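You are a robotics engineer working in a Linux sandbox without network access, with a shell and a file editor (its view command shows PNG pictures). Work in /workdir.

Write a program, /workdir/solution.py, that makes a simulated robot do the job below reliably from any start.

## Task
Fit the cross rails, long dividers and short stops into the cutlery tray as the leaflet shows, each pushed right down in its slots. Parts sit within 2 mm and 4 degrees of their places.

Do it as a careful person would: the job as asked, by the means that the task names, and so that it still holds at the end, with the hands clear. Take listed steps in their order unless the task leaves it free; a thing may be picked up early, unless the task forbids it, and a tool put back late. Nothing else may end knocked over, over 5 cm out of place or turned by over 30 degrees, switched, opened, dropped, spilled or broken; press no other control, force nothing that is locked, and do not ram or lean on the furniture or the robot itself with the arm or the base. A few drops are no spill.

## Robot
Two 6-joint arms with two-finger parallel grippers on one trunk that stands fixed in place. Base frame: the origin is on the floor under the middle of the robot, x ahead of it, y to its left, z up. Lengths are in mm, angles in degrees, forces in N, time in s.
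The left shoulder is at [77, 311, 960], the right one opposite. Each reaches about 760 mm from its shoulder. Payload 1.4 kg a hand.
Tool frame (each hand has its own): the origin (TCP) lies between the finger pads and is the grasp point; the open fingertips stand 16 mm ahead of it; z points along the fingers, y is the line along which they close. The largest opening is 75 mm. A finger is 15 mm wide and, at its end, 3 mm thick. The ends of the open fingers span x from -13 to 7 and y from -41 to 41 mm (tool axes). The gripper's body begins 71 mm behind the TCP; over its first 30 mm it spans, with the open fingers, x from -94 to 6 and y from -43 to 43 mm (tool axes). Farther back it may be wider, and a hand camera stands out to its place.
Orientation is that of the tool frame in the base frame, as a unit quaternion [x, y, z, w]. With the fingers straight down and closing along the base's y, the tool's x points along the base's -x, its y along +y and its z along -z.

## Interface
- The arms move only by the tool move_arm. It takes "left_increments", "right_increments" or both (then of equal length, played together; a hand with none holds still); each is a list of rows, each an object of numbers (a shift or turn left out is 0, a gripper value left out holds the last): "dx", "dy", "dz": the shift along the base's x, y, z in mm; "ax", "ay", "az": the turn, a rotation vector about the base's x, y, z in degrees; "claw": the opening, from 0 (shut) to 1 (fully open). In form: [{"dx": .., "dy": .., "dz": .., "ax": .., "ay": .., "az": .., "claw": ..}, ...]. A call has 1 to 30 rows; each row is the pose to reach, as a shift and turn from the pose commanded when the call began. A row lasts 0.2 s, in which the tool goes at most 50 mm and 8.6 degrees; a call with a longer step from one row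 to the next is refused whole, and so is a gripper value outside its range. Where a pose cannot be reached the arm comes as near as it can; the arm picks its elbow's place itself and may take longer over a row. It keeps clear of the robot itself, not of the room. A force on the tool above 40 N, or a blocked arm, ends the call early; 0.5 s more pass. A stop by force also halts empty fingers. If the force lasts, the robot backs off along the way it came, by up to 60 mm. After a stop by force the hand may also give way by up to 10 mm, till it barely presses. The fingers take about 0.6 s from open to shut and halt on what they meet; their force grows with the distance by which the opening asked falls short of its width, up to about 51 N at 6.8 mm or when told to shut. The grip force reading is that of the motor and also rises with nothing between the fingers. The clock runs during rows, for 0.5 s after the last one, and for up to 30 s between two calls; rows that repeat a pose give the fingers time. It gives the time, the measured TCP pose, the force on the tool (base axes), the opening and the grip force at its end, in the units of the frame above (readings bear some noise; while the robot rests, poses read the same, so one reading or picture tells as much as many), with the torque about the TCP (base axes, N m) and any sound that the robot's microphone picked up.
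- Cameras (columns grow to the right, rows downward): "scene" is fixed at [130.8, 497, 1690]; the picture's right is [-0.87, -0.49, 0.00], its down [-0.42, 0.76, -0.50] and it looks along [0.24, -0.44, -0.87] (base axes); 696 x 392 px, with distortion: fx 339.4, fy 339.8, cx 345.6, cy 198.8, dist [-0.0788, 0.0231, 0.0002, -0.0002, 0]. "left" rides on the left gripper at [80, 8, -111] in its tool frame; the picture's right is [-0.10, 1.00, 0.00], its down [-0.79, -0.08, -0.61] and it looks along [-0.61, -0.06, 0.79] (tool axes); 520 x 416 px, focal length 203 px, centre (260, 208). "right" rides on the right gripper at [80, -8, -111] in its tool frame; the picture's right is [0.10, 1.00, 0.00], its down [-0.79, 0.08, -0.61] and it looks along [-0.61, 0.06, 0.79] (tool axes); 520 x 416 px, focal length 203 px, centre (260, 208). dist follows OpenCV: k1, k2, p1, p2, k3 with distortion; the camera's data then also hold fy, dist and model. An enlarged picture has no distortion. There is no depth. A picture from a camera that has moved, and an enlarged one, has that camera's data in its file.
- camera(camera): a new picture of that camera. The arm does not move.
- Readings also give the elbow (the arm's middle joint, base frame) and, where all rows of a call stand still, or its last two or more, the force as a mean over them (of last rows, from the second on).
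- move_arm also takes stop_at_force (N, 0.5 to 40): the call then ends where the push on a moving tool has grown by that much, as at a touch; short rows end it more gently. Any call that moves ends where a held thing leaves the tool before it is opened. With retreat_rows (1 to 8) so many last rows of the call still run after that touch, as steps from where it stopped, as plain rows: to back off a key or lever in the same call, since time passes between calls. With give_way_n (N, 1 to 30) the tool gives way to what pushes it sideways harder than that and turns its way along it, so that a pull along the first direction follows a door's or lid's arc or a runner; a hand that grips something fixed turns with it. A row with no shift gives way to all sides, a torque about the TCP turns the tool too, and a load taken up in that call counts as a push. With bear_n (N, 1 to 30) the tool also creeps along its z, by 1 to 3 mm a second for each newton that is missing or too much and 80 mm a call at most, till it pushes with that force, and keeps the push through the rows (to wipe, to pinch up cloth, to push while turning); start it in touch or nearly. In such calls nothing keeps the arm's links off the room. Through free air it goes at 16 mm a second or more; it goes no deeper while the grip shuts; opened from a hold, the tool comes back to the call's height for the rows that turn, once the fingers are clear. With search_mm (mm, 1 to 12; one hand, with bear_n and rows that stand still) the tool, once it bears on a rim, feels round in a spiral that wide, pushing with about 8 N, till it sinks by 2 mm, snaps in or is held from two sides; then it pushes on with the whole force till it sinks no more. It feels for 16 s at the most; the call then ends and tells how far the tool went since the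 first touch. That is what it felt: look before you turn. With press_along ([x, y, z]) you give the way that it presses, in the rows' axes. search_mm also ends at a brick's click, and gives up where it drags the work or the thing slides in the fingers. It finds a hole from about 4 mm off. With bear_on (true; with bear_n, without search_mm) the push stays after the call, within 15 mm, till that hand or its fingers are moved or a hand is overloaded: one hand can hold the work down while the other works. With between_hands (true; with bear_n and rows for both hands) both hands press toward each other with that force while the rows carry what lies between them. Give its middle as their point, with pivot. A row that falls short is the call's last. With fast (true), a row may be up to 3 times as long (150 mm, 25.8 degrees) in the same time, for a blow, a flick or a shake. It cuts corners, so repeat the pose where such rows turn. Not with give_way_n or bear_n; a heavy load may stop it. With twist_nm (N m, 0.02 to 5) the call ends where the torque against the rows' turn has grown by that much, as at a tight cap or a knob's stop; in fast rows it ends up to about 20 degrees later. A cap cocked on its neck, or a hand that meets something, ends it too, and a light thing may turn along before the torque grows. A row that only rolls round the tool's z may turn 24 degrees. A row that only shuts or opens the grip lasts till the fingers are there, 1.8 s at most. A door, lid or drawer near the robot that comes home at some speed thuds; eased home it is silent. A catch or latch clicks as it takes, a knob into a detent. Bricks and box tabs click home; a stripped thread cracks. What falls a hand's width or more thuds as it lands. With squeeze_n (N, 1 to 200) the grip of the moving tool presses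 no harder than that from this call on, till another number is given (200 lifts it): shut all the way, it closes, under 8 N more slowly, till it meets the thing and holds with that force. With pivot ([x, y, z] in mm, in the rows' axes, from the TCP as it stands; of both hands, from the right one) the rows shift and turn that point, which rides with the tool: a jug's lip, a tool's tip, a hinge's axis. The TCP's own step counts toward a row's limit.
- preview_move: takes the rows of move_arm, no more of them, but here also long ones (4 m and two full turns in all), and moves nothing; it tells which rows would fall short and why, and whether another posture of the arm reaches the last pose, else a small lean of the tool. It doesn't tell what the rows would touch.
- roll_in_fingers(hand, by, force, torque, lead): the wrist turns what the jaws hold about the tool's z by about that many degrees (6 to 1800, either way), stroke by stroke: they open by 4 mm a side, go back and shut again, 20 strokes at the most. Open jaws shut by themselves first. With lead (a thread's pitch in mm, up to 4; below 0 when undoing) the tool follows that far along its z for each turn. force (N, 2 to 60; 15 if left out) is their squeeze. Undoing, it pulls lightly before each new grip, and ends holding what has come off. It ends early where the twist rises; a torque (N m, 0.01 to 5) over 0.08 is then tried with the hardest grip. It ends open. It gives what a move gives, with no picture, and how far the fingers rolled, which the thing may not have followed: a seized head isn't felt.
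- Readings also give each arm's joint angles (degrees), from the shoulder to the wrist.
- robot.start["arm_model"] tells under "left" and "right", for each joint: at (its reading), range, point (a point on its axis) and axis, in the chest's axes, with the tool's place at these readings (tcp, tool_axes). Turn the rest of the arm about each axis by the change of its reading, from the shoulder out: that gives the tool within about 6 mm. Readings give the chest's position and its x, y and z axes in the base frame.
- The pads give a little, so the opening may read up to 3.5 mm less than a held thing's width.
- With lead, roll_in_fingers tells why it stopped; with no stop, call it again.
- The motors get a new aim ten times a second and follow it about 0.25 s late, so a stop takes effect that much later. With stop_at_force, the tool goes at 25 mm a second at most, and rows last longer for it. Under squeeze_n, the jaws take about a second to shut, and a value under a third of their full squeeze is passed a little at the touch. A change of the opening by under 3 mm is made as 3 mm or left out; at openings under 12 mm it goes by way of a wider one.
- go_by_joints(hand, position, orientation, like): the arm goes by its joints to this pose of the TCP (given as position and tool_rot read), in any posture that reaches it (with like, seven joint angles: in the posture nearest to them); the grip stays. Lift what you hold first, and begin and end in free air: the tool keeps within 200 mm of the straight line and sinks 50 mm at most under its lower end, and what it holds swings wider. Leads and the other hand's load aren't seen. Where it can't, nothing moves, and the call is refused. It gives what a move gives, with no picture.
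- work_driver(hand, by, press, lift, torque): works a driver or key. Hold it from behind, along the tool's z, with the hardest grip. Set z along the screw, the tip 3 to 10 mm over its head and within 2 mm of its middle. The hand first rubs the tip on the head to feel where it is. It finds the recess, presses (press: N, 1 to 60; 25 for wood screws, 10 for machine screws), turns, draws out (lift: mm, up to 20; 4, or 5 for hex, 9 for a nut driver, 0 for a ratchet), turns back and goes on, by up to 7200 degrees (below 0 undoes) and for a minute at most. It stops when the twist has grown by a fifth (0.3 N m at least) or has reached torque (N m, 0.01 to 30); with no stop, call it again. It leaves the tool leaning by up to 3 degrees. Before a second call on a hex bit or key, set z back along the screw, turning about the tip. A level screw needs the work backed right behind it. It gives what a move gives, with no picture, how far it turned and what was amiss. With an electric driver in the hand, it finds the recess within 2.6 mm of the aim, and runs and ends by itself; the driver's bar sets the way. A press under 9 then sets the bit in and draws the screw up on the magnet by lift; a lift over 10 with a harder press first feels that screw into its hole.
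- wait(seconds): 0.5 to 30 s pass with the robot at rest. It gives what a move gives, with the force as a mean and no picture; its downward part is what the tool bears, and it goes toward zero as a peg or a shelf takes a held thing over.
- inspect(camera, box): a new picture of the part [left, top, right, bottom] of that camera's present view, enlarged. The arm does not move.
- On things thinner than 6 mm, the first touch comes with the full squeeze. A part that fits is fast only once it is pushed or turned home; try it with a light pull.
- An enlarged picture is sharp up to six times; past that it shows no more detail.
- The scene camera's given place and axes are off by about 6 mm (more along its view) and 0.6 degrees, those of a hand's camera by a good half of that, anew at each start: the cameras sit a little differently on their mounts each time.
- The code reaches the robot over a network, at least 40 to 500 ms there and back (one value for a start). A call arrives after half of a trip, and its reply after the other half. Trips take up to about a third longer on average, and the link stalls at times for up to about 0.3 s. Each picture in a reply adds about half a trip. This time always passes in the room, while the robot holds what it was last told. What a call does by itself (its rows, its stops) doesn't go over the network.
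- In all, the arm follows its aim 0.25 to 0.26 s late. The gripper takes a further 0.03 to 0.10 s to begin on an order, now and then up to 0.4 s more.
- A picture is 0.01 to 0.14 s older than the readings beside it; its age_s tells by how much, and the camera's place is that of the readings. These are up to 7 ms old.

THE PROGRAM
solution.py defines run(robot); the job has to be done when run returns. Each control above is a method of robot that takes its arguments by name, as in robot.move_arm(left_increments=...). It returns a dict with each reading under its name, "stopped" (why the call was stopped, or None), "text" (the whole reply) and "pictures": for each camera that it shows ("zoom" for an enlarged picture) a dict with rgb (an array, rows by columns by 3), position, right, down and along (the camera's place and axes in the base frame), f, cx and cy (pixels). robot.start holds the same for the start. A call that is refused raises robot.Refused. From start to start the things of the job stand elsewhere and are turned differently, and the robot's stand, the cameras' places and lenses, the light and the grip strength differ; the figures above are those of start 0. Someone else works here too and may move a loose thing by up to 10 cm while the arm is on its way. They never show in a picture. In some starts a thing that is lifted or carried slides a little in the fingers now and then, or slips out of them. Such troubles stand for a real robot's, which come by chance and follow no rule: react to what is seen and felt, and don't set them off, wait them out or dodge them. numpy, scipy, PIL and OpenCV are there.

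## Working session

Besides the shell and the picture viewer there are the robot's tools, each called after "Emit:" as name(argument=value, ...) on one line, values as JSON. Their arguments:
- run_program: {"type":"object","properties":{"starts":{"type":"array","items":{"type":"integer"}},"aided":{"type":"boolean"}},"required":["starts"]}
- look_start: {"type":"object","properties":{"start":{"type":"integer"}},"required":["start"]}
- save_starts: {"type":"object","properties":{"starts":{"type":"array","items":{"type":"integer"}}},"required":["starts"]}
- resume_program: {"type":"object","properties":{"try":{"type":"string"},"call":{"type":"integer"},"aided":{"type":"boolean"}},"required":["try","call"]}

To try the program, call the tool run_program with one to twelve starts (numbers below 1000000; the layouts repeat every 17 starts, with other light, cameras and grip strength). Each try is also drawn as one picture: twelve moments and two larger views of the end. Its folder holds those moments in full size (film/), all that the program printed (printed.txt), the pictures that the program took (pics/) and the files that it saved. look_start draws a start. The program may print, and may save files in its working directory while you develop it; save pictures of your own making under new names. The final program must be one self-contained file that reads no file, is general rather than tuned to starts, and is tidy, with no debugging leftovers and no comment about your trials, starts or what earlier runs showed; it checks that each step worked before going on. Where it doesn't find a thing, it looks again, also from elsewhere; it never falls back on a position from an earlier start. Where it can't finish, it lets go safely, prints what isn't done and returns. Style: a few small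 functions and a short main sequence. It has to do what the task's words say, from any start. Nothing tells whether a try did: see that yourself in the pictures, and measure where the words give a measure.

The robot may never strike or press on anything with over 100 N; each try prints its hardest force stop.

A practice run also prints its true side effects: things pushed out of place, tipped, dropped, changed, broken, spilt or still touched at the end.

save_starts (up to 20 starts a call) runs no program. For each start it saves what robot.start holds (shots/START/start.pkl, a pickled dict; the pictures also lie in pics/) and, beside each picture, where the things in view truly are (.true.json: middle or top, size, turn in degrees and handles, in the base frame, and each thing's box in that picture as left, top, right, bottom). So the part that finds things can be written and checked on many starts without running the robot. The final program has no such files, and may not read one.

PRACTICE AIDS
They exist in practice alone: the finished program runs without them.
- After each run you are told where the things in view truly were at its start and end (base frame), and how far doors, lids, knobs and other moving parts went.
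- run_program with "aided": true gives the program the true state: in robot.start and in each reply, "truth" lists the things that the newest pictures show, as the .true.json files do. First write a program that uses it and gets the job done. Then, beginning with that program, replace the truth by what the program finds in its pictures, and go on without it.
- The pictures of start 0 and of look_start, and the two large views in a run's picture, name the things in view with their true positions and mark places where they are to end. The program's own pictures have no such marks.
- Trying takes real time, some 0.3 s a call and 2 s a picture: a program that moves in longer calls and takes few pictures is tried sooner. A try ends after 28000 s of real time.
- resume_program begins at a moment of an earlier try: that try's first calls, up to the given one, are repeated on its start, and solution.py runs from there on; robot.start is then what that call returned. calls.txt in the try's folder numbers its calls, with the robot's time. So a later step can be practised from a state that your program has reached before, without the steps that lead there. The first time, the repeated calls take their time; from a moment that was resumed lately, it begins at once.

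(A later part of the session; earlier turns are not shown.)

```bash
cd /workdir/dev; cat src/a_geometry.py src/b_vision.py src/b_wsearch.py
```

```text
"""Fits the cross rails, long dividers and short stops into the cutlery tray."""
from collections import namedtuple
from itertools import product

import cv2
import numpy as np
from scipy.ndimage import maximum_filter
from scipy.optimize import least_squares, linear_sum_assignment
from scipy.spatial import cKDTree
from scipy.spatial.transform import Rotation

TABLE_Z, FOOT_Z = 740, 744
TABLE_COLOUR = (120, 123, 127)
WOOD = ((225, 190, 120), (130, 98, 54))
FELT = (160, 172, 168)
RED = ((200, 110, 70), (105, 48, 28))
BROWN = ((118, 76, 60), (62, 37, 27))
RAIL_X, STOP_X, DIVIDER_Y = (-90, -10), (50, 95), (51.5, 0, -51.5)


def pose(position=(0, 0, 0), turn=(0, 0, 0)):
    matrix = np.eye(4)
    matrix[:3, :3] = Rotation.from_rotvec(turn, degrees=True).as_matrix()
    matrix[:3, 3] = position
    return matrix


def twist(matrix):
    return np.r_[matrix[:3, 3], Rotation.from_matrix(matrix[:3, :3]).as_rotvec(degrees=True)]


def apply(matrix, points):
    return np.asarray(points, float) @ matrix[:3, :3].T + matrix[:3, 3]


def yaw(place):
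    return np.degrees(np.arctan2(place[1, 0], place[0, 0]))


def on_table(place):
    return pose((*place[:2, 3], TABLE_Z), (0, 0, yaw(place)))


def raised(place, height):
    return pose((0, 0, height)) @ place


def corners(xs, ys, zs):
    return np.stack(np.meshgrid(xs, ys, zs), -1).reshape(-1, 3).astype(float)


def unit(vectors):
    return vectors / (np.linalg.norm(vectors, axis=-1, keepdims=True) + 1e-12)


inv = np.linalg.inv
HALF_TURN = pose(turn=(0, 0, 180))
WAYS_ROUND = (np.eye(4), HALF_TURN)


class Trouble(Exception):
    """A step did not work."""


class Shape:
    """A block with cuts, as boxes and as points along its edges. The origin is the middle of its foot."""

    def __init__(self, name, size, cuts, colours, spacing):
        self.name, self.size, self.colours = name, np.array(size, float), colours
        x, y, z = self.size
        block = np.array([(-x / 2, x / 2), (-y / 2, y / 2), (0, z)])
        cuts = np.sort(np.array(cuts, float), axis=2).clip(block[:, :1], block[:, 1:])
        grid = [np.unique(np.r_[block[a], cuts[:, a].ravel()]) for a in range(3)]
        middles = np.stack(np.meshgrid(*[(g[1:] + g[:-1]) / 2 for g in grid], indexing='ij'), -1)[..., None, :]
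        solid = ~((middles > cuts[:, :, 0]) & (middles < cuts[:, :, 1])).all(-1).any(-1)
        self.boxes = self.merge_cells(grid, solid.copy())
        self.points, self.tangents = self.sample_edges(grid, np.pad(solid, 1).astype(int), spacing)

    @staticmethod
    def merge_cells(grid, solid):
        boxes = []
        while solid.any():
            low = np.argwhere(solid)[0]
            high = low + 1
            for axis in np.eye(3, dtype=int):
                while (high + axis <= solid.shape).all() and solid[tuple(map(slice, low, high + axis))].all():
                    high = high + axis
            solid[tuple(map(slice, low, high))] = False
            boxes.append([[grid[a][corner[a]] for a in range(3)] for corner in (low, high)])
        return np.array(boxes)

    @staticmethod
    def sample_edges(grid, solid, spacing):
        points, tangents = [], []
        for axis in range(3):
            b, c = [a for a in range(3) if a != axis]
            cells = np.moveaxis(solid, axis, -1)
            odd = (cells[1:, 1:] + cells[:-1, 1:] + cells[1:, :-1] + cells[:-1, :-1]) % 2
            for i, j in np.argwhere(odd.any(-1)):
                for low, high in grid[axis][np.flatnonzero(np.diff(odd[i, j]))].reshape(-1, 2):
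                    for along in np.linspace(low + 1.5, high - 1.5, max(3, int((high - low) / spacing))):
                        point = np.zeros(3)
                        point[[axis, b, c]] = along, grid[b][i], grid[c][j]
                        points.append(point)
                        tangents.append(np.eye(3)[axis])
        return np.array(points), np.array(tangents)


def span(middle, width):
    return middle - width / 2, middle + width / 2


TRAY = Shape('tray', (300, 220, 56),
             [((-140, 140), (-100, 100), (6, 56))]
             + [(span(x, 10.8), (-104, 104), (6, 56)) for x in RAIL_X]
             + [(span(x, 6.8), (-106, 106), (44, 56)) for x in STOP_X]
             + [((-144, 144), span(y, 6.8), (6, 56)) for y in DIVIDER_Y], WOOD, 6)
RAIL = Shape('cross rail', (207, 10, 22), [(span(x, 6.8), (-5, 5), (11, 22)) for x in DIVIDER_Y], RED, 4)
DIVIDER = Shape('long divider', (287, 6, 50),
                [(span(x, 10.8), (-3, 3), (0, 11)) for x in RAIL_X]
                + [(span(x, 6.8), (-3, 3), (38, 50)) for x in STOP_X], WOOD, 5)
STOP = Shape('short stop', (56, 6, 50), [((s * 22, s * 28), (-3, 3), (0, 38)) for s in (1, -1)], BROWN, 2.5)
SEATS = {RAIL: [pose((x, 0, 6), (0, 0, 90)) for x in RAIL_X],
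         DIVIDER: [pose((0, y, 6)) for y in DIVIDER_Y],
         STOP: [pose((x, y, 6), (0, 0, 90)) for x, y in ((95, 77.25), (50, 25.75), (95, -25.75), (50, -77.25))]}


class Thing:
    def __init__(self, shape, place):
        self.shape, self.pose = shape, place

    @property
    def points(self):
        return apply(self.pose, self.shape.points)


def clearance(points, things):
    """The least distance from the points to the things; below 0 inside."""
    least = 25
    for thing in things:
        local = apply(inv(thing.pose), points)
        local = local[(np.abs(local - (0, 0, thing.shape.size[2] / 2)) < thing.shape.size / 2 + 25).all(1)][:, None]
        if len(local):
            beyond = np.maximum(thing.shape.boxes[:, 0] - local, local - thing.shape.boxes[:, 1])
            least = min(least, (np.linalg.norm(beyond.clip(0), axis=2) + beyond.max(2).clip(None, 0)).min())
    return least
class View:
    """A picture with its lens; eye is the pose of the camera (x right, y down, z ahead)."""

    def __init__(self, picture, eye):
        self.rgb, self.eye = picture['rgb'].astype(np.float32), eye
        self.soft = np.log(cv2.GaussianBlur(self.rgb, (0, 0), 1.3) + 15)
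        self.focal, self.centre = picture['f'], np.array([picture['cx'], picture['cy']]) - 0.5
        self.size = np.array(self.rgb.shape[1::-1])
        self.free = np.ones(self.rgb.shape[:2], np.uint8)
        self.glare = cv2.erode(self.rgb[..., 1], np.ones((3, 3))) > 240

    def project(self, points):
        local = apply(inv(self.eye), points)
        return local[..., :2] / np.maximum(local[..., 2:], 1) * self.focal + self.centre

    def index(self, pixels):
        return tuple(np.moveaxis(np.clip(pixels + 0.5, 0, self.size - 1).astype(int), -1, 0)[::-1])

    def inside(self, pixels):
        return ((pixels > 3) & (pixels < self.size - 4)).all(-1) & (self.free[self.index(pixels)] > 0)

    def exposure(self):
        """How much brighter than usual the grey table looks."""
        grey = (self.soft[..., 0] - self.soft[..., 2] < 0.12) & (self.rgb[..., 1] > 70) & (self.free > 0)
        return np.median(np.r_[self.rgb[grey, 1], TABLE_COLOUR[1]]) / TABLE_COLOUR[1]

    def shows(self, thing):
        return self.inside(self.project(thing.points)).mean()

    def hide(self, lumps):
        """Leave out what lies behind these convex lumps of the robot."""
        for lump in lumps:
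            lump = lump[apply(inv(self.eye), lump)[:, 2] > 25]
            if len(lump) > 2:
                hull = cv2.convexHull(self.project(lump).astype(np.int32))
                cv2.fillConvexPoly(self.free, hull, 0)
                cv2.polylines(self.free, [hull], True, 0, 5)
        return self


Edges = namedtuple('Edges', 'view points normals steps weights')
# Shadows change the brightness but not the hue, so a step in hue counts three times.
TINT = 3 * np.eye(3) - 2 / 3


def sample(image, pixels):
    pixels = pixels.astype(np.float32)
    return cv2.remap(image, pixels[..., 0], pixels[..., 1], cv2.INTER_LINEAR, borderMode=cv2.BORDER_REPLICATE)


def cast(origin, targets, things):
    """For rays through the targets: how far they get (1 at the target) and the colour that they meet."""
    reach = np.full(len(targets), np.inf)
    colour = np.tile(np.array(TABLE_COLOUR, float), (len(targets), 1))
    for thing in things:
        back = inv(thing.pose)
        start = apply(back, origin)
        rays = apply(back, targets) - start + 1e-9
        ends = ((thing.shape.boxes - start)[:, :, :, None] / rays.T).astype(np.float32)
        entries, leave = np.minimum(ends[:, 0], ends[:, 1]), np.maximum(ends[:, 0], ends[:, 1]).min(1)
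        enter = entries.max(1)
        enter = np.where((enter < leave) & (enter > 0), enter, np.inf)
        first, index = enter.argmin(0), np.arange(len(targets))
        distance = enter[first, index]
        top = np.abs(thing.pose[2, entries[first, :, index].argmax(1)]) > 0.7
        shade = np.where(top[:, None], *thing.shape.colours)
        if thing.shape is TRAY:
            shade[top & (start[2] + np.minimum(distance, 9) * rays[:, 2] < 7)] = FELT
        nearer = distance < reach
        reach[nearer], colour[nearer] = distance[nearer], shade[nearer]
    return reach, colour


def visible_edges(view, movers, things):
    """Edge points of the movers that the view shows, their normals in the picture and the colour step across.

    Their weights favour the short edges, which alone tell where a long part lies lengthwise."""
    points = np.vstack([m.points for m in movers])
    tangents = np.vstack([m.shape.tangents @ m.pose[:3, :3].T for m in movers])
    origin = view.eye[:3, 3]
    keep = view.inside(view.project(points)) & (np.abs((unit(points - origin) * tangents).sum(1)) < 0.97)
    points, tangents = points[keep], tangents[keep]
    distance = np.linalg.norm(points - origin, axis=1)
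    keep = cast(origin, points, things)[0] > 1 - 0.5 / distance
    points, tangents, distance = points[keep], tangents[keep], distance[keep]
    aside = unit(np.cross(tangents, points - origin)) * np.maximum(0.6, 1.2 * distance / view.focal)[:, None]
    step = np.log(cast(origin, points + aside, things)[1] / cast(origin, points - aside, things)[1]) @ TINT
    keep = np.linalg.norm(step, axis=1) > 0.3
    points, tangents, aside, step = points[keep], tangents[keep], aside[keep], step[keep]
    pixels = view.project(points)
    normals = unit(view.project(points + 0.1 * tangents) - pixels)[:, ::-1] * (1, -1)
    normals *= np.sign(((view.project(points + aside) - pixels) * normals).sum(1, keepdims=True))
    lengthwise = np.abs(tangents @ movers[0].pose[:3, 0]) > 0.7
    weights = (np.where(lengthwise, lengthwise.sum(), (~lengthwise).sum()) + 10) ** -0.5
    return Edges(view, points, normals, unit(step) @ TINT, weights)


def find_edges(view, pixels, normals, steps, reach):
    """How far along each normal the expected colour step lies, and how clear it is (0 to 1)."""
    offsets = np.arange(-reach - 2, reach + 2.01, 0.5)
    line = pixels[:, None] + offsets[:, None] * normals[:, None]
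    along = (normals[:, ::-1] * (1, -1))[:, None]
    colours = sum(sample(view.rgb, line + shift * along) for shift in (-1.5, 0, 1.5)) / 3
    rise = colours[:, 4:] + colours[:, 3:-1] - colours[:, 1:-3] - colours[:, :-4]
    level = colours.mean(1, keepdims=True) + 15
    rise = (rise / level * steps[:, None]).sum(-1)
    before, here, after = rise[:, :-2], rise[:, 1:-1], rise[:, 2:]
    offsets = offsets[3:-3]
    clear = np.where((here >= before) & (here > after), np.clip(here / 0.5, 0, 2), 0)
    best = (np.sqrt(clear) * np.exp(-(offsets / (reach + 1)) ** 2)).argmax(1)
    before, here, after, clear = (a[np.arange(len(best)), best] for a in (before, here, after, clear))
    fraction = np.clip((before - after) / (2 * np.minimum(before - 2 * here + after, -1e-9)), -1, 1)
    return offsets[best] + 0.5 * fraction, np.clip(clear * 1.3 - 0.3, 0, 1)


def fit_edges(edges, frame, start, spread, reaches=(5, 3, 2)):
    """The share of the edges that fit, and the motion that lays them on the pictures'.

    It is sought from start on; start and its likely error, spread, are shifts and turns in the given frame."""
    state, prior = np.array(start, float), np.diag(1 / np.array(spread, float) ** 2)
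    nudges = [frame @ pose(*np.split(0.01 * e, 2)) @ inv(frame) for e in np.eye(6)]
    for reach in reaches:
        slopes, gaps, clear, counts = [], [], [], []
        for view, points, normals, steps, weights in edges:
            points = apply(frame @ pose(state[:3], state[3:]) @ inv(frame), points)
            pixels = view.project(points)
            gap, weight = find_edges(view, pixels, normals, steps, reach)
            slopes.append(np.transpose([((view.project(apply(n, points)) - pixels) * normals).sum(1) / 0.01 for n in nudges]))
            gaps.append(gap)
            clear.append(weight * view.inside(pixels))
            counts.append(weights * np.where(view.glare[view.index(pixels)], 0.1, 1))
        slopes, gaps, clear = np.vstack(slopes), np.concatenate(gaps), np.concatenate(clear)
        change = np.zeros(6)
        for scale in np.geomspace(reach, max(0.5, reach / 5), 6):
            weight = clear / (1 + ((gaps - slopes @ change) / scale) ** 2) ** 2 / (2 * scale) ** 2
            normal = (slopes.T * weight) @ slopes + prior
            change = np.linalg.solve(normal, (slopes.T * weight) @ gaps - prior @ (state - start))
        state += change
    fits = (np.abs(gaps - slopes @ change) < 1.2) & (clear > 0.1)
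    return np.average(fits, weights=np.concatenate(counts)), frame @ pose(state[:3], state[3:]) @ inv(frame)


def likely_starts(edges, frame, reach, stride, count=4):
    """The shifts and turns of a lattice in the given frame at which the edges come closest to the pictures'."""
    lattice = np.stack(np.meshgrid(*[np.arange(-round(r / s), round(r / s) + 1) * s for r, s in zip(reach, stride)], indexing='ij'), -1)
    starts = lattice.reshape(-1, 6)
    turns = Rotation.from_rotvec(starts[:, 3:], degrees=True).as_matrix()
    score = np.zeros(len(starts))
    for view, points, normals, steps, weights in edges:
        chosen = np.searchsorted(weights.cumsum(), np.linspace(0, 0.999, min(160, len(points))) * weights.sum())
        pixels = view.project(apply(frame, apply(inv(frame), points[chosen]) @ turns.transpose(0, 2, 1) + starts[:, None, :3]))
        aside = 1.7 * normals[chosen]
        rise = ((sample(view.soft, pixels + aside) - sample(view.soft, pixels - aside)) * steps[chosen]).sum(-1)
        score += (np.clip(rise, -0.1, 0.35) * view.inside(pixels)).mean(1) * weights.sum()
    peaks = np.flatnonzero(score == maximum_filter(score.reshape(lattice.shape[:-1]), 3).ravel())
    return list(starts[peaks[np.argsort(-score[peaks])[:count]]])


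def match(views, movers, things, frame, spread, reach=None, stride=None, loyalty=0.05):
    """The share of the movers' edges that fit the views, and the motion that takes the movers there.

    A place that the search of the lattice finds must fit better by loyalty than the one near the present pose."""
    edges = [edge for edge in (visible_edges(view, movers, things) for view in views) if len(edge.points) > 3]
    if sum(len(edge.points) for edge in edges) < 15:
        return 0.0, np.eye(4)
    starts = [np.zeros(6)] + (likely_starts(edges, frame, reach, stride) if np.any(reach) else [])
    fits = [fit_edges(edges, frame, start, spread) for start in starts]
    return max(fits, key=lambda fit: fit[0] + loyalty * (fit is fits[0]))
GRID = 3
GROUND = np.stack(np.meshgrid(np.arange(90, 900, GRID), np.arange(-750, 750, GRID)), -1)
Fit = namedtuple('Fit', 'share pose')


def best_fit(fits):
    return max(fits, key=lambda fit: fit.share, default=Fit(0, None))


def colour_map(views, height, colours, near):
    """How much like one of these colours each spot of a level plane looks; near views count most."""
    points = np.dstack([GROUND, np.full(GROUND.shape[:2], height)])
    total, count = 0, 0.1
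    for view in views:
        pixels = view.project(points)
        seen = view.inside(pixels) / (1 + (np.linalg.norm(points - view.eye[:3, 3], axis=-1) / near) ** 6)
        difference = np.log(sample(view.rgb, pixels) + 15)[:, :, None] - np.log(np.minimum(np.multiply(colours, view.exposure()), 255) + 15)
        light = difference.mean(-1, keepdims=True)
        likeness = np.exp(-(((difference - light) / 0.15) ** 2).sum(-1) - (light[..., 0] / 0.5) ** 2).max(-1)
        total, count = total + likeness * seen, count + seen
    return (total / count).astype(np.float32)


def pattern_mean(image, points, turn):
    """The map's mean over a pattern of points, for each place of the pattern at this turn."""
    cells = np.round(apply(pose(turn=(0, 0, turn)), points)[:, :2] / GRID).astype(int)
    half = np.abs(cells).max(0)
    kernel = np.zeros(2 * half[::-1] + 1, np.float32)
    np.add.at(kernel, tuple((cells + half).T[::-1]), 1 / len(cells))
    return cv2.filter2D(image, -1, kernel, borderType=cv2.BORDER_CONSTANT)


def within(place, half_sides):
    """The spots of the map that lie in a rectangle round this pose."""
    return (np.abs((GROUND - place[:2, 3]) @ place[:2, :2]) < half_sides).all(-1)


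def best_places(score, turns, z, apart, count):
    """The poses at the highest peaks of the maps score(turn), some way apart lengthwise or across."""
    maps = np.array([score(turn) for turn in turns])
    best, places = maps.max(0), []
    while len(places) < count and best.max() > 0.05:
        i, j = np.unravel_index(best.argmax(), best.shape)
        places.append(pose((*GROUND[i, j], z), (0, 0, turns[maps[:, i, j].argmax()])))
        debug('peak', score=best.max(), at=twist(places[-1])[[0, 1, 5]])
        best[within(places[-1], apart)] = 0
    return places


def tray_places(view):
    """Where a wooden rim surrounds felt."""
    rim = cv2.dilate(colour_map([view], TABLE_Z + 56, WOOD, 900), np.ones((5, 5)))
    felt = colour_map([view], TABLE_Z + 6, [FELT], 900)
    ring = TRAY.points[TRAY.points[:, 2] == 56]
    floor = corners(np.linspace(-110, 110, 23), np.linspace(-70, 70, 15), 0)
    walls = [ring[ring[:, axis] * sign >= TRAY.size[axis] / 2 - 10] for axis, sign in product((0, 1), (1, -1))]

    def score(turn):
        return np.prod([pattern_mean(rim, wall, turn) + 0.1 for wall in walls], 0) ** 0.5 * pattern_mean(felt, floor, turn)

    return best_places(score, np.arange(-90, 90, 4), TABLE_Z, 25, 4)


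def locate_tray(view):
    """The tray's pose as this view alone has it, or None."""
    def fitted(place):
        tray = Thing(TRAY, place)
        for reach in ((12, 12, 30, 0, 0, 4), (6, 6, 15, 0, 0, 2), None):
            share, motion = match([view], [tray], [tray], raised(tray.pose, 40), (6, 6, 12, 3, 3, 3), reach, (3, 3, 15, 1, 1, 2))
            tray.pose = motion @ tray.pose
        debug('tray', view, [tray], [tray], share=share, shown=view.shows(tray), at=twist(tray.pose))
        return Fit(share * (view.shows(tray) > 0.75), tray.pose)

    best = best_fit(map(fitted, tray_places(view)))
    return best_fit([best, fitted(best.pose @ HALF_TURN)]).pose if best.share > 0.72 else None


def ridge_map(view, height):
    """How much each spot of a level plane looks like a narrow, bright strip of wood."""
    brightness = sample(view.soft[..., 0], view.project(np.dstack([GROUND, np.full(GROUND.shape[:2], height)])))
    ridge = cv2.morphologyEx(brightness, cv2.MORPH_TOPHAT, np.ones((5, 5)))
    return np.minimum(ridge / 0.25, 1) * np.sqrt(colour_map([view], height, WOOD, 330))


def part_places(views, shape, tray):
    """Where a bar of this shape's length and colour stands, clear of the tray."""
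    length, width, height = shape.size
    top, side = colour_map(views, FOOT_Z + height, shape.colours[:1], 330), colour_map(views, FOOT_Z + 0.6 * height, shape.colours, 330)
    images = [np.sqrt(top * side)] + [0.6 * ridge_map(view, FOOT_Z + height - 2) for view in views[-2:] if shape is DIVIDER]
    images = [image * ~within(tray.pose, TRAY.size[:2] / 2 + 6) for image in images]
    bar, flanks = (corners(np.arange(-length / 2, length / 2), ys, 0) for ys in ((0,), (-width / 2 - 9, width / 2 + 9)))
    ends = corners(np.outer((-1, 1), length / 2 + np.arange(4, 15)).ravel(), 0, 0)

    def score(turn):
        return np.max([pattern_mean(image, bar, turn) - pattern_mean(image, flanks, turn) - 0.4 * pattern_mean(image, ends, turn)
                       for image in images], 0)

    return best_places(score, np.arange(-90, 90, 400 / length), FOOT_Z, (0.7 * length, 12), 8)
```

```bash
cd /workdir/dev; cat src/c_arm.py src/d_cell.py
```

```text
JOINTS = [0, 1, 3, 4, 5, 6]
STIFFNESS = np.radians([80, 80, 80, 12, 10, 10]) * 1000
FULL_OPENING = 75
TIP = (3.5, 0, 15.5)
DOWN = pose(turn=(0, 180, 0))
FINGER_OUTLINE = [((7.3, 20.8, -49), (7.1, 6.4, -14.2)), ((7.1, 6.4, -14.2), (6.9, 1.9, 12)),
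                  ((6.9, 1.9, 12), (5, 0.7, 15.4)), ((-2.6, -0.6, 16), (-30.2, 0.2, -15.7))]


FINGER_Z, FINGER_BACK, FINGER_THICK = (-70, -46, -35, -15, 16), (-94, -94, -58, -31, -4), (28, 22, 16, 6.5, 3)
FINGER = [corners(np.linspace(np.interp(z, FINGER_Z, FINGER_BACK), 7, 9), (0, np.interp(z, FINGER_Z, FINGER_THICK)), z)
          for z in np.linspace(16, -70, 17)]
PALM = corners(np.linspace(-94, 6, 6), np.linspace(-43, 43, 6), (-71, -101))
WRIST = corners((-75, -13), (-31, 31), (-101, -170))
CAMERA = corners((70, 83, 96), np.linspace(-20, 20, 5), (-104, -132))
JOINT = corners((-40, 40), (-40, 40), (-40, 40))


def hand_lumps(opening):
    """The hand as convex lumps, in the tool's frame."""
    pieces = [np.vstack(FINGER[first:first + 5]) + (0, opening / 2, 0) for first in range(0, 16, 4)]
    return [piece * (1, sign, 1) for piece in pieces for sign in (1, -1)] + [PALM, WRIST, CAMERA]


def hand_pose(position, heading, lean=0):
    """Fingers down, leaning forward along the heading; the camera is behind them."""
    return pose(position, (0, 0, heading)) @ pose(turn=(0, -lean, 0)) @ DOWN


def gap(first, second):
    """Shift and turn from one pose to another, in the base's axes."""
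    turn = Rotation.from_matrix(second[:3, :3] @ first[:3, :3].T).as_rotvec(degrees=True)
    return np.r_[second[:3, 3] - first[:3, 3], turn]


def nudged(place, step):
    """The pose shifted, and turned about its own origin, in the base's axes."""
    moved = pose(turn=step[3:]) @ place
    moved[:3, 3] = place[:3, 3] + step[:3]
    return moved


def frame_of(position, axes):
    place = pose(position)
    place[:3, :3] = Rotation.from_matrix(np.transpose(axes)).as_matrix()
    return place


class Arm:
    """Joint angles and aims are as the motors read them; tool poses are true ones, as far as the camera has shown.

    offsets and base come from the calibration; fix corrects what is left at the place where the hand now works."""

    def __init__(self, robot, side):
        self.robot, self.side = robot, side
        model = {key: np.array(value) for key, value in robot.start['arm_model'][side].items()}
        self.zero, self.limits = model['at'][JOINTS], model['range'][JOINTS]
        self.pivots, self.axes = model['point'][JOINTS] + robot.start['chest position'], unit(model['axis'][JOINTS])
        self.rest = frame_of(model['tcp'] + robot.start['chest position'], model['tool_axes'])
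        self.sign = np.sign(self.pivots[0, 1])
        self.offsets, self.base, self.fix, self.sag = np.zeros(6), np.eye(4), np.eye(4), np.zeros(6)
        self.held, self.hold = None, None
        self.read(robot.start)
        self.aim = self.reading
        self.lens = robot.start['pictures'][side]
        self.mount = inv(self.tool) @ frame_of(self.lens['position'], [self.lens[key] for key in ('right', 'down', 'along')])
        self.finger_share = 0.5

    def chain(self, joints):
        """The tool's pose, its Jacobian (per radian) and a point on each joint's axis."""
        turns = Rotation.from_rotvec(self.axes * (joints - self.zero)[:, None], degrees=True).as_matrix()
        link, step, pivots, axes = np.eye(4), np.eye(4), np.zeros((6, 3)), np.zeros((6, 3))
        for i, turn in enumerate(turns):
            pivots[i], axes[i] = apply(link, self.pivots[i]), link[:3, :3] @ self.axes[i]
            step[:3, :3], step[:3, 3] = turn, self.pivots[i] - turn @ self.pivots[i]
            link = link @ step
        tool = link @ self.rest
        return tool, np.vstack([np.cross(axes, tool[:3, 3] - pivots).T, axes.T]), pivots

    def inverse(self, tool, joints, limits):
        weights = np.array([1, 1, 1, 200, 200, 200.0])
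        for _ in range(40):
            reached, jacobian, _ = self.chain(joints)
            miss = gap(reached, tool)
            miss = np.r_[miss[:3], np.radians(miss[3:])] * weights
            if np.linalg.norm(miss) < 0.02:
                break
            jacobian = jacobian * weights[:, None]
            step = np.degrees(jacobian.T @ np.linalg.solve(jacobian @ jacobian.T + 100 * np.eye(6), miss))
            joints = np.clip(joints + step * min(1, 20 / np.abs(step).max()), *limits.T)
        return joints, np.linalg.norm(miss)

    def solve(self, tool, seed=None, margin=2):
        """The joint angles for a true pose, and by how much they miss it."""
        seed = self.joints if seed is None else seed
        limits = self.limits + self.offsets[:, None] + (margin, -margin)
        joints, miss = self.inverse(inv(self.fix @ self.base) @ tool, seed + self.offsets, limits)
        return joints - self.offsets, miss

    def tool_at(self, joints):
        return self.fix @ self.base @ self.chain(joints + self.offsets)[0]

    @property
    def tool(self):
        return self.tool_at(self.joints)

    @property
    def eye(self):
        return self.tool @ self.mount

    def lumps(self, joints=None):
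        """The hand and the arm's links as convex lumps."""
        joints = self.joints if joints is None else joints
        tool, pivots = self.tool_at(joints), self.chain(joints)[2]
        links = [np.vstack([JOINT + point for point in np.linspace(pivots[i], pivots[i + 1], 4)]) for i in (1, 2, 3)]
        return [apply(tool, lump) for lump in hand_lumps(self.opening)] + links

    def read(self, reply):
        self.reading = pose(reply[self.side + '_position'])
        self.reading[:3, :3] = Rotation.from_quat(reply[self.side + '_tool_rot']).as_matrix()
        angles = np.array(reply[self.side + '_joint angles'])[JOINTS]
        self.joints = self.inverse(self.reading, angles, self.limits + (-9, 9))[0]
        self.opening = reply[self.side + '_gripper_width']
        self.force = np.array(reply[self.side + '_wrist_force'])
        self.correct(np.eye(4))

    def correct(self, motion):
        self.fix = motion @ self.fix
        if self.held:
            self.held.pose = self.tool @ self.hold

    def play(self, aims, opening=None):
        """Send aims as rows, in steps that the robot takes."""
        steps = [self.aim]
        for aim in aims:
            start, way = steps[-1], gap(steps[-1], aim)
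            count = int(max(np.linalg.norm(way[:3]) / 45, np.linalg.norm(way[3:]) / 8)) + 1
            steps += [nudged(start, way * (i + 1) / count) for i in range(count)]
        for first in range(1, len(steps), 30):
            batch = steps[first:first + 30]
            rows = [dict(zip(('dx', 'dy', 'dz', 'ax', 'ay', 'az'), gap(self.aim, aim).tolist())) for aim in batch]
            if opening is not None:
                rows[0]['claw'] = opening / FULL_OPENING
            reply = self.robot.move_arm(**{self.side + '_increments': rows})
            self.read(reply)
            cut_short = reply['stopped'] or 'out of reach' in reply['text']
            self.aim = nudged(self.reading, self.sag) if cut_short else batch[-1]
            if self.held and (self.opening < 2 or 'left the tool' in reply['text']):
                name, self.held = self.held.shape.name, None
                raise Trouble(f'a {name} slipped out of the fingers')
            if cut_short:
                return

    def line(self, start, end, speed):
        """Aims within reach that take the tool along a straight line, easing in and out."""
        first, last = (self.inverse(aim, seed, self.limits)[0] for aim, seed in ((start, self.joints), (end, self.zero)))
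        way = gap(start, end)
        turn = np.linalg.norm(way[3:])
        count = int(7.5 * max(np.linalg.norm(way[:3]), 6 * turn, 3 * np.abs(last - first).max()) / speed) + 1
        aims = []
        for share in np.arange(1, count + 1) / count:
            share = share ** 2 * (3 - 2 * share)
            aim, joints = nudged(start, share * way), first + share * (last - first)
            if turn > 120:
                aim[:3, :3] = self.chain(joints)[0][:3, :3]
            aims.append(self.chain(self.inverse(aim, joints, self.limits + (1, -1))[0])[0])
        return aims

    def aim_for(self, tool, push=np.zeros(6)):
        """The soft joints' aim must lead them for the tool to rest at this pose and exert this force and moment."""
        reading, jacobian, _ = self.chain(self.solve(tool)[0])
        lead = jacobian @ (jacobian.T @ push / STIFFNESS)
        return nudged(reading, self.sag + np.r_[np.radians(lead[:3]), lead[3:]])

    def move(self, *tools, speed=170, opening=None, pause=1):
        """Through free air."""
        aims = [self.aim]
        for tool in tools:
            aims += self.line(aims[-1], self.aim_for(tool), speed)
        self.play(aims[1:] + aims[-1:] * pause, opening)
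        self.sag += 0.25 * np.clip(gap(self.reading, self.aim) - self.sag, -4, 4)

    def settle(self, tool, within=1.0, tries=4):
        """Work the soft joints' lag off, till the tool rests at this pose; gives how far from it the tool stays."""
        goal, start, lead = self.chain(self.solve(tool)[0])[0], self.aim, np.zeros(6)
        for _ in range(tries):
            miss = gap(self.reading, goal)
            if np.linalg.norm(miss * (1, 1, 0.6, 1, 1, 2)) < within or np.abs(lead).max() == 8:
                break
            lead = np.clip(lead + 0.8 * np.clip(miss, -6, 6), -8, 8)
            self.play([nudged(start, lead)] * 2)
        return np.linalg.norm(gap(self.tool, tool)[:3])

    def grip(self, opening):
        self.play([self.aim] * 4, opening)

    def picture(self, point=None, times=1):
        """A picture from the hand's camera, enlarged round a point if one is given."""
        if point is None:
            picture = self.robot.camera(camera=self.side)['pictures'][self.side]
        else:
            lens = View(self.lens, self.eye)
            half = lens.size / times / 2
            middle = np.clip(lens.project(point), half, lens.size - half)
            box = np.r_[middle - half, middle + half].astype(int).tolist()
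            picture = self.robot.inspect(camera=self.side, box=box)['pictures']['zoom']
        return View(picture, self.eye).hide(self.lumps()[:-3])

    def find_fingers(self, view):
        """Correct the camera's mount by where it sees the open fingers, if this view shows them best so far."""
        view = View({**self.lens, 'rgb': view.rgb}, self.mount)
        points, normals = [], []
        for sign, ends in product((1, -1), FINGER_OUTLINE):
            start, end = np.add(ends, (0, self.opening / 2, 0)) * (1, sign, 1)
            points += list(np.linspace(start, end, 14)[1:-1])
            normals += [unit(view.project(end) - view.project(start))[::-1] * (-sign, sign)] * 12
        edges = [Edges(view, np.array(points), np.array(normals), np.full((len(points), 3), 0.577), np.ones(len(points)))]
        starts = likely_starts(edges, view.eye, (9, 9, 12, 0, 0, 0), (1.5, 1.5, 3, 1, 1, 1))
        share, motion = max((fit_edges(edges, view.eye, start, (3, 3, 3, 0.1, 0.1, 0.1)) for start in starts), key=lambda fit: fit[0])
        debug('fingers', share=share, moved=twist(inv(self.mount) @ inv(motion) @ self.mount))
        if share > self.finger_share:
            self.finger_share, self.mount = share, inv(motion) @ self.mount

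    def calibrate(self, sightings):
        """Fit joint offsets and base to pairs of joint angles and true camera poses; gives how far each is missed."""
        def misses(values):
            self.offsets, self.base, self.fix = values[:6], pose(values[6:9], values[9:]), np.eye(4)
            return np.array([gap(self.tool_at(joints) @ self.mount, eye) for joints, eye in sightings]) * (1, 1, 1, 5, 5, 5)

        spread = (2.5,) * 6 + (60, 60, 4, 0.4, 0.4, 8)
        values = least_squares(lambda v: np.r_[misses(v).ravel(), v / spread], np.zeros(12)).x
        return np.abs(misses(values)).max(1)
SAFE_Z = TABLE_Z + 78
# From where a hand seeks the tray (x, y toward its own side, z, heading, lean), and spots round the tray to look down on.
POSTS = ((300, 250, 1060, -25, 15), (330, 80, 1080, -20, 10), (300, 300, 1060, 10, 15), (240, 180, 1080, -45, 0))
SPOTS = ((0, -240), (0, 200), (-80, -290), (-80, 270), (60, -200), (60, 170), (0, -380), (0, 360), (-180, -100), (-180, 100))


def viewpoint(arm, target, heading, lean, distance):
    """The tool pose at which the camera has the target in the free part of its picture."""
    tool = hand_pose((0, 0, 0), heading, lean)
    return pose(target - apply(tool @ arm.mount, distance * unit(np.array([0, -0.45, 1])))) @ tool


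def reachable(arm, tools):
    """Those of these poses that are in free air and well within reach, each with its joint angles."""
    found = []
    for tool in tools:
        points = apply(tool, np.vstack(hand_lumps(FULL_OPENING)))
        if points[:, 2].min() > SAFE_Z + 30 and points[:, 0].min() > 170:
            joints, miss = arm.solve(tool, arm.zero, margin=12)
            if miss < 1:
                found.append((tool, joints))
    return found


def viewpoints(arm, target, distances):
    bearing = np.degrees(np.arctan2(*(target - arm.pivots[0])[1::-1]))
    return reachable(arm, [viewpoint(arm, target, bearing + turn, lean, distance)
                           for distance, lean, turn in product(distances, (0, 15, 30), (0, -40, 40, -80, 80))])


class Cell:
    """What is known of the tray and the parts, and the arms that look at them."""

    def __init__(self, robot):
        self.arms = [Arm(robot, side) for side in ('left', 'right')]
        self.tray, self.loose, self.done = None, [], []

    @property
    def fitted(self):
        return [self.tray] + [plan.part for plan in self.done]

    @property
    def things(self):
        return self.fitted + self.loose

    @property
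    def middle(self):
        return raised(self.tray.pose, 50)[:3, 3]

    @property
    def ahead(self):
        """The tray's pose, with x away from the robot."""
        return self.tray.pose @ WAYS_ROUND[int(self.tray.pose[0, 0] < 0)]

    def empty(self, shape):
        return [seat for seat in SEATS[shape] if not any(plan.seat is seat for plan in self.done)]

    def lacks(self, shape):
        return len(self.empty(shape)) > sum(part.shape is shape for part in self.loose)

    def other(self, arm):
        return self.arms[arm is self.arms[0]]

    def move_tray(self, motion):
        for thing in self.fitted:
            thing.pose = motion @ thing.pose

    def travel(self, arm, tool, opening=None):
        """Up, across and down."""
        points = np.vstack(hand_lumps(arm.opening) + ([apply(arm.hold, arm.held.shape.points)] if arm.held else []))
        rise, fall = (SAFE_Z - apply(end, points)[:, 2].min() for end in (arm.tool, tool))
        if rise > 5:
            arm.move(raised(arm.tool, rise), speed=120)
        arm.correct(inv(arm.fix))
        arm.move(*([raised(tool, fall)] if fall > 5 else []), tool, opening=opening, pause=2)

    def park(self, arm):
        self.travel(arm, hand_pose((270, 420 * arm.sign, TABLE_Z + 250), 0))

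    def make_room(self, worker, *tools):
        """Park the idle arm if it is near the way of the working one through these poses."""
        idle = self.other(worker)
        tree = cKDTree(np.vstack(idle.lumps()))
        joints = np.linspace(*[worker.solve(tool, worker.zero)[0] for tool in (tools[0], tools[-1])], 4)
        if min(tree.query(np.vstack(worker.lumps(q)))[0].min() for q in joints) < 80:
            self.park(idle)

    def stand_by(self, arm, part):
        """Put an empty hand where it is clear of the other arm and faces the part."""
        lumps = self.other(arm).lumps()
        tree, middle = cKDTree(np.vstack(lumps)), part.points.mean(0)

        def cost(option):
            tool, joints = option
            view = View(arm.lens, tool @ arm.mount).hide(lumps)
            sight = middle - view.eye[:3, 3]
            end_on = (unit(sight[:2]) @ part.pose[:2, 0]) ** 2
            room = tree.query(np.vstack(arm.lumps(joints)))[0].min()
            beyond = apply(inv(self.ahead) @ tool, PALM)[:, 0].max() - 150
            return (8 * (1 - view.shows(part)) + 6 * end_on + max(0, 90 - room) / 5 + max(0, beyond) / 10
                    + np.linalg.norm(sight) / 150 + np.abs(joints - arm.joints).max() / 100)

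        options = reachable(arm, [viewpoint(arm, (middle + self.middle) / 2, -arm.sign * heading, lean, distance)
                                  for heading, lean, distance in product(range(-15, 120, 15), (20, 33, 45), (290, 360, 450))])
        tool, joints = min(options or [(arm.tool, arm.joints)], key=cost)
        debug('post', tool=twist(tool)[:3], heading=yaw(tool @ DOWN), joints=joints, cost=cost((tool, joints)), options=len(options))
        if np.abs(joints - arm.joints).max() > 3:
            self.travel(arm, tool, FULL_OPENING)

    def place_eye(self, arm, view, doubt):
        """Correct the arm's pose, which is off by up to doubt degrees, by where its camera sees the tray."""
        stride, spread = np.degrees(3 / view.focal), np.array((2, 2, 2, 0.5, 0.5, 0.5)) * doubt
        lattice = (0, 0, 4 * doubt, doubt + 0.5, doubt + 0.5, doubt - 1), (1, 1, 15, stride, stride, 2.5)
        share, motion = match([view], self.fitted, self.things, view.eye, spread, *lattice)
        if share > 0.4:
            view.eye = inv(motion) @ view.eye
            share, motion = match([view], self.fitted, self.things, view.eye, spread)
            view.eye = inv(motion) @ view.eye
        debug('eye', view, self.fitted, self.things, share=share, moved=gap(arm.tool, view.eye @ inv(arm.mount)))
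        if share > 0.68:
            arm.correct(view.eye @ inv(arm.eye))
        view.eye = arm.eye
        return share > 0.68

    def follow_tray(self, arm, view):
        """As place_eye, for an arm at rest in free air: a shift along the table counts as the tray's."""
        fix = arm.fix
        if not self.place_eye(arm, view, 2):
            return False
        shift = on_table(fix @ inv(arm.fix) @ self.tray.pose) @ inv(self.tray.pose)
        self.move_tray(shift)
        arm.correct(shift)
        view.eye = arm.eye
        return True

    def seek_tray(self, arm):
        """Look far round its last place for a tray that was moved."""
        view = arm.picture().hide(self.other(arm).lumps())
        share, motion = match([view], self.fitted, self.things, self.tray.pose, (4, 4, 2, 0.5, 0.5, 1),
                              (105, 105, 0, 0, 0, 20), (5, 5, 1, 1, 1, 2.5))
        debug('seek', share=share, moved=twist(inv(self.tray.pose) @ motion @ self.tray.pose))
        if share > 0.6:
            self.move_tray(on_table(motion @ self.tray.pose) @ inv(self.tray.pose))

    def observe(self, arm, part):
        """An enlarged view of a part and the tray from an empty hand, as a list that is empty if the tray is not in it."""
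        middle = apply(part.pose, (0, 0, part.shape.size[2] / 3))
        times = 1.28 * np.linalg.norm(arm.eye[:3, 3] - middle) / (part.shape.size[0] / 2 + 100)
        view = arm.picture(middle, max(1.2, times)).hide(self.other(arm).lumps())
        if self.follow_tray(arm, view):
            return [view]
        self.seek_tray(arm)
        return [view] if self.follow_tray(arm, view) else []

    def see_part(self, part, views, frame, spread, *lattice):
        """Move the part to where the views show it; gives the share of its edges that fit."""
        share, motion = match(views, [part], self.things, frame, spread, *lattice)
        before = part.pose
        if share > 0.3:
            part.pose = motion @ part.pose
            share, motion = match(views, [part], self.things, frame, np.array(spread) / 3)
        part.pose = motion @ part.pose if share > 0.4 else before
        for view in views:
            debug('part', view, [part], self.things, share=share, moved=twist(inv(frame) @ part.pose @ inv(before) @ frame))
        return share
```

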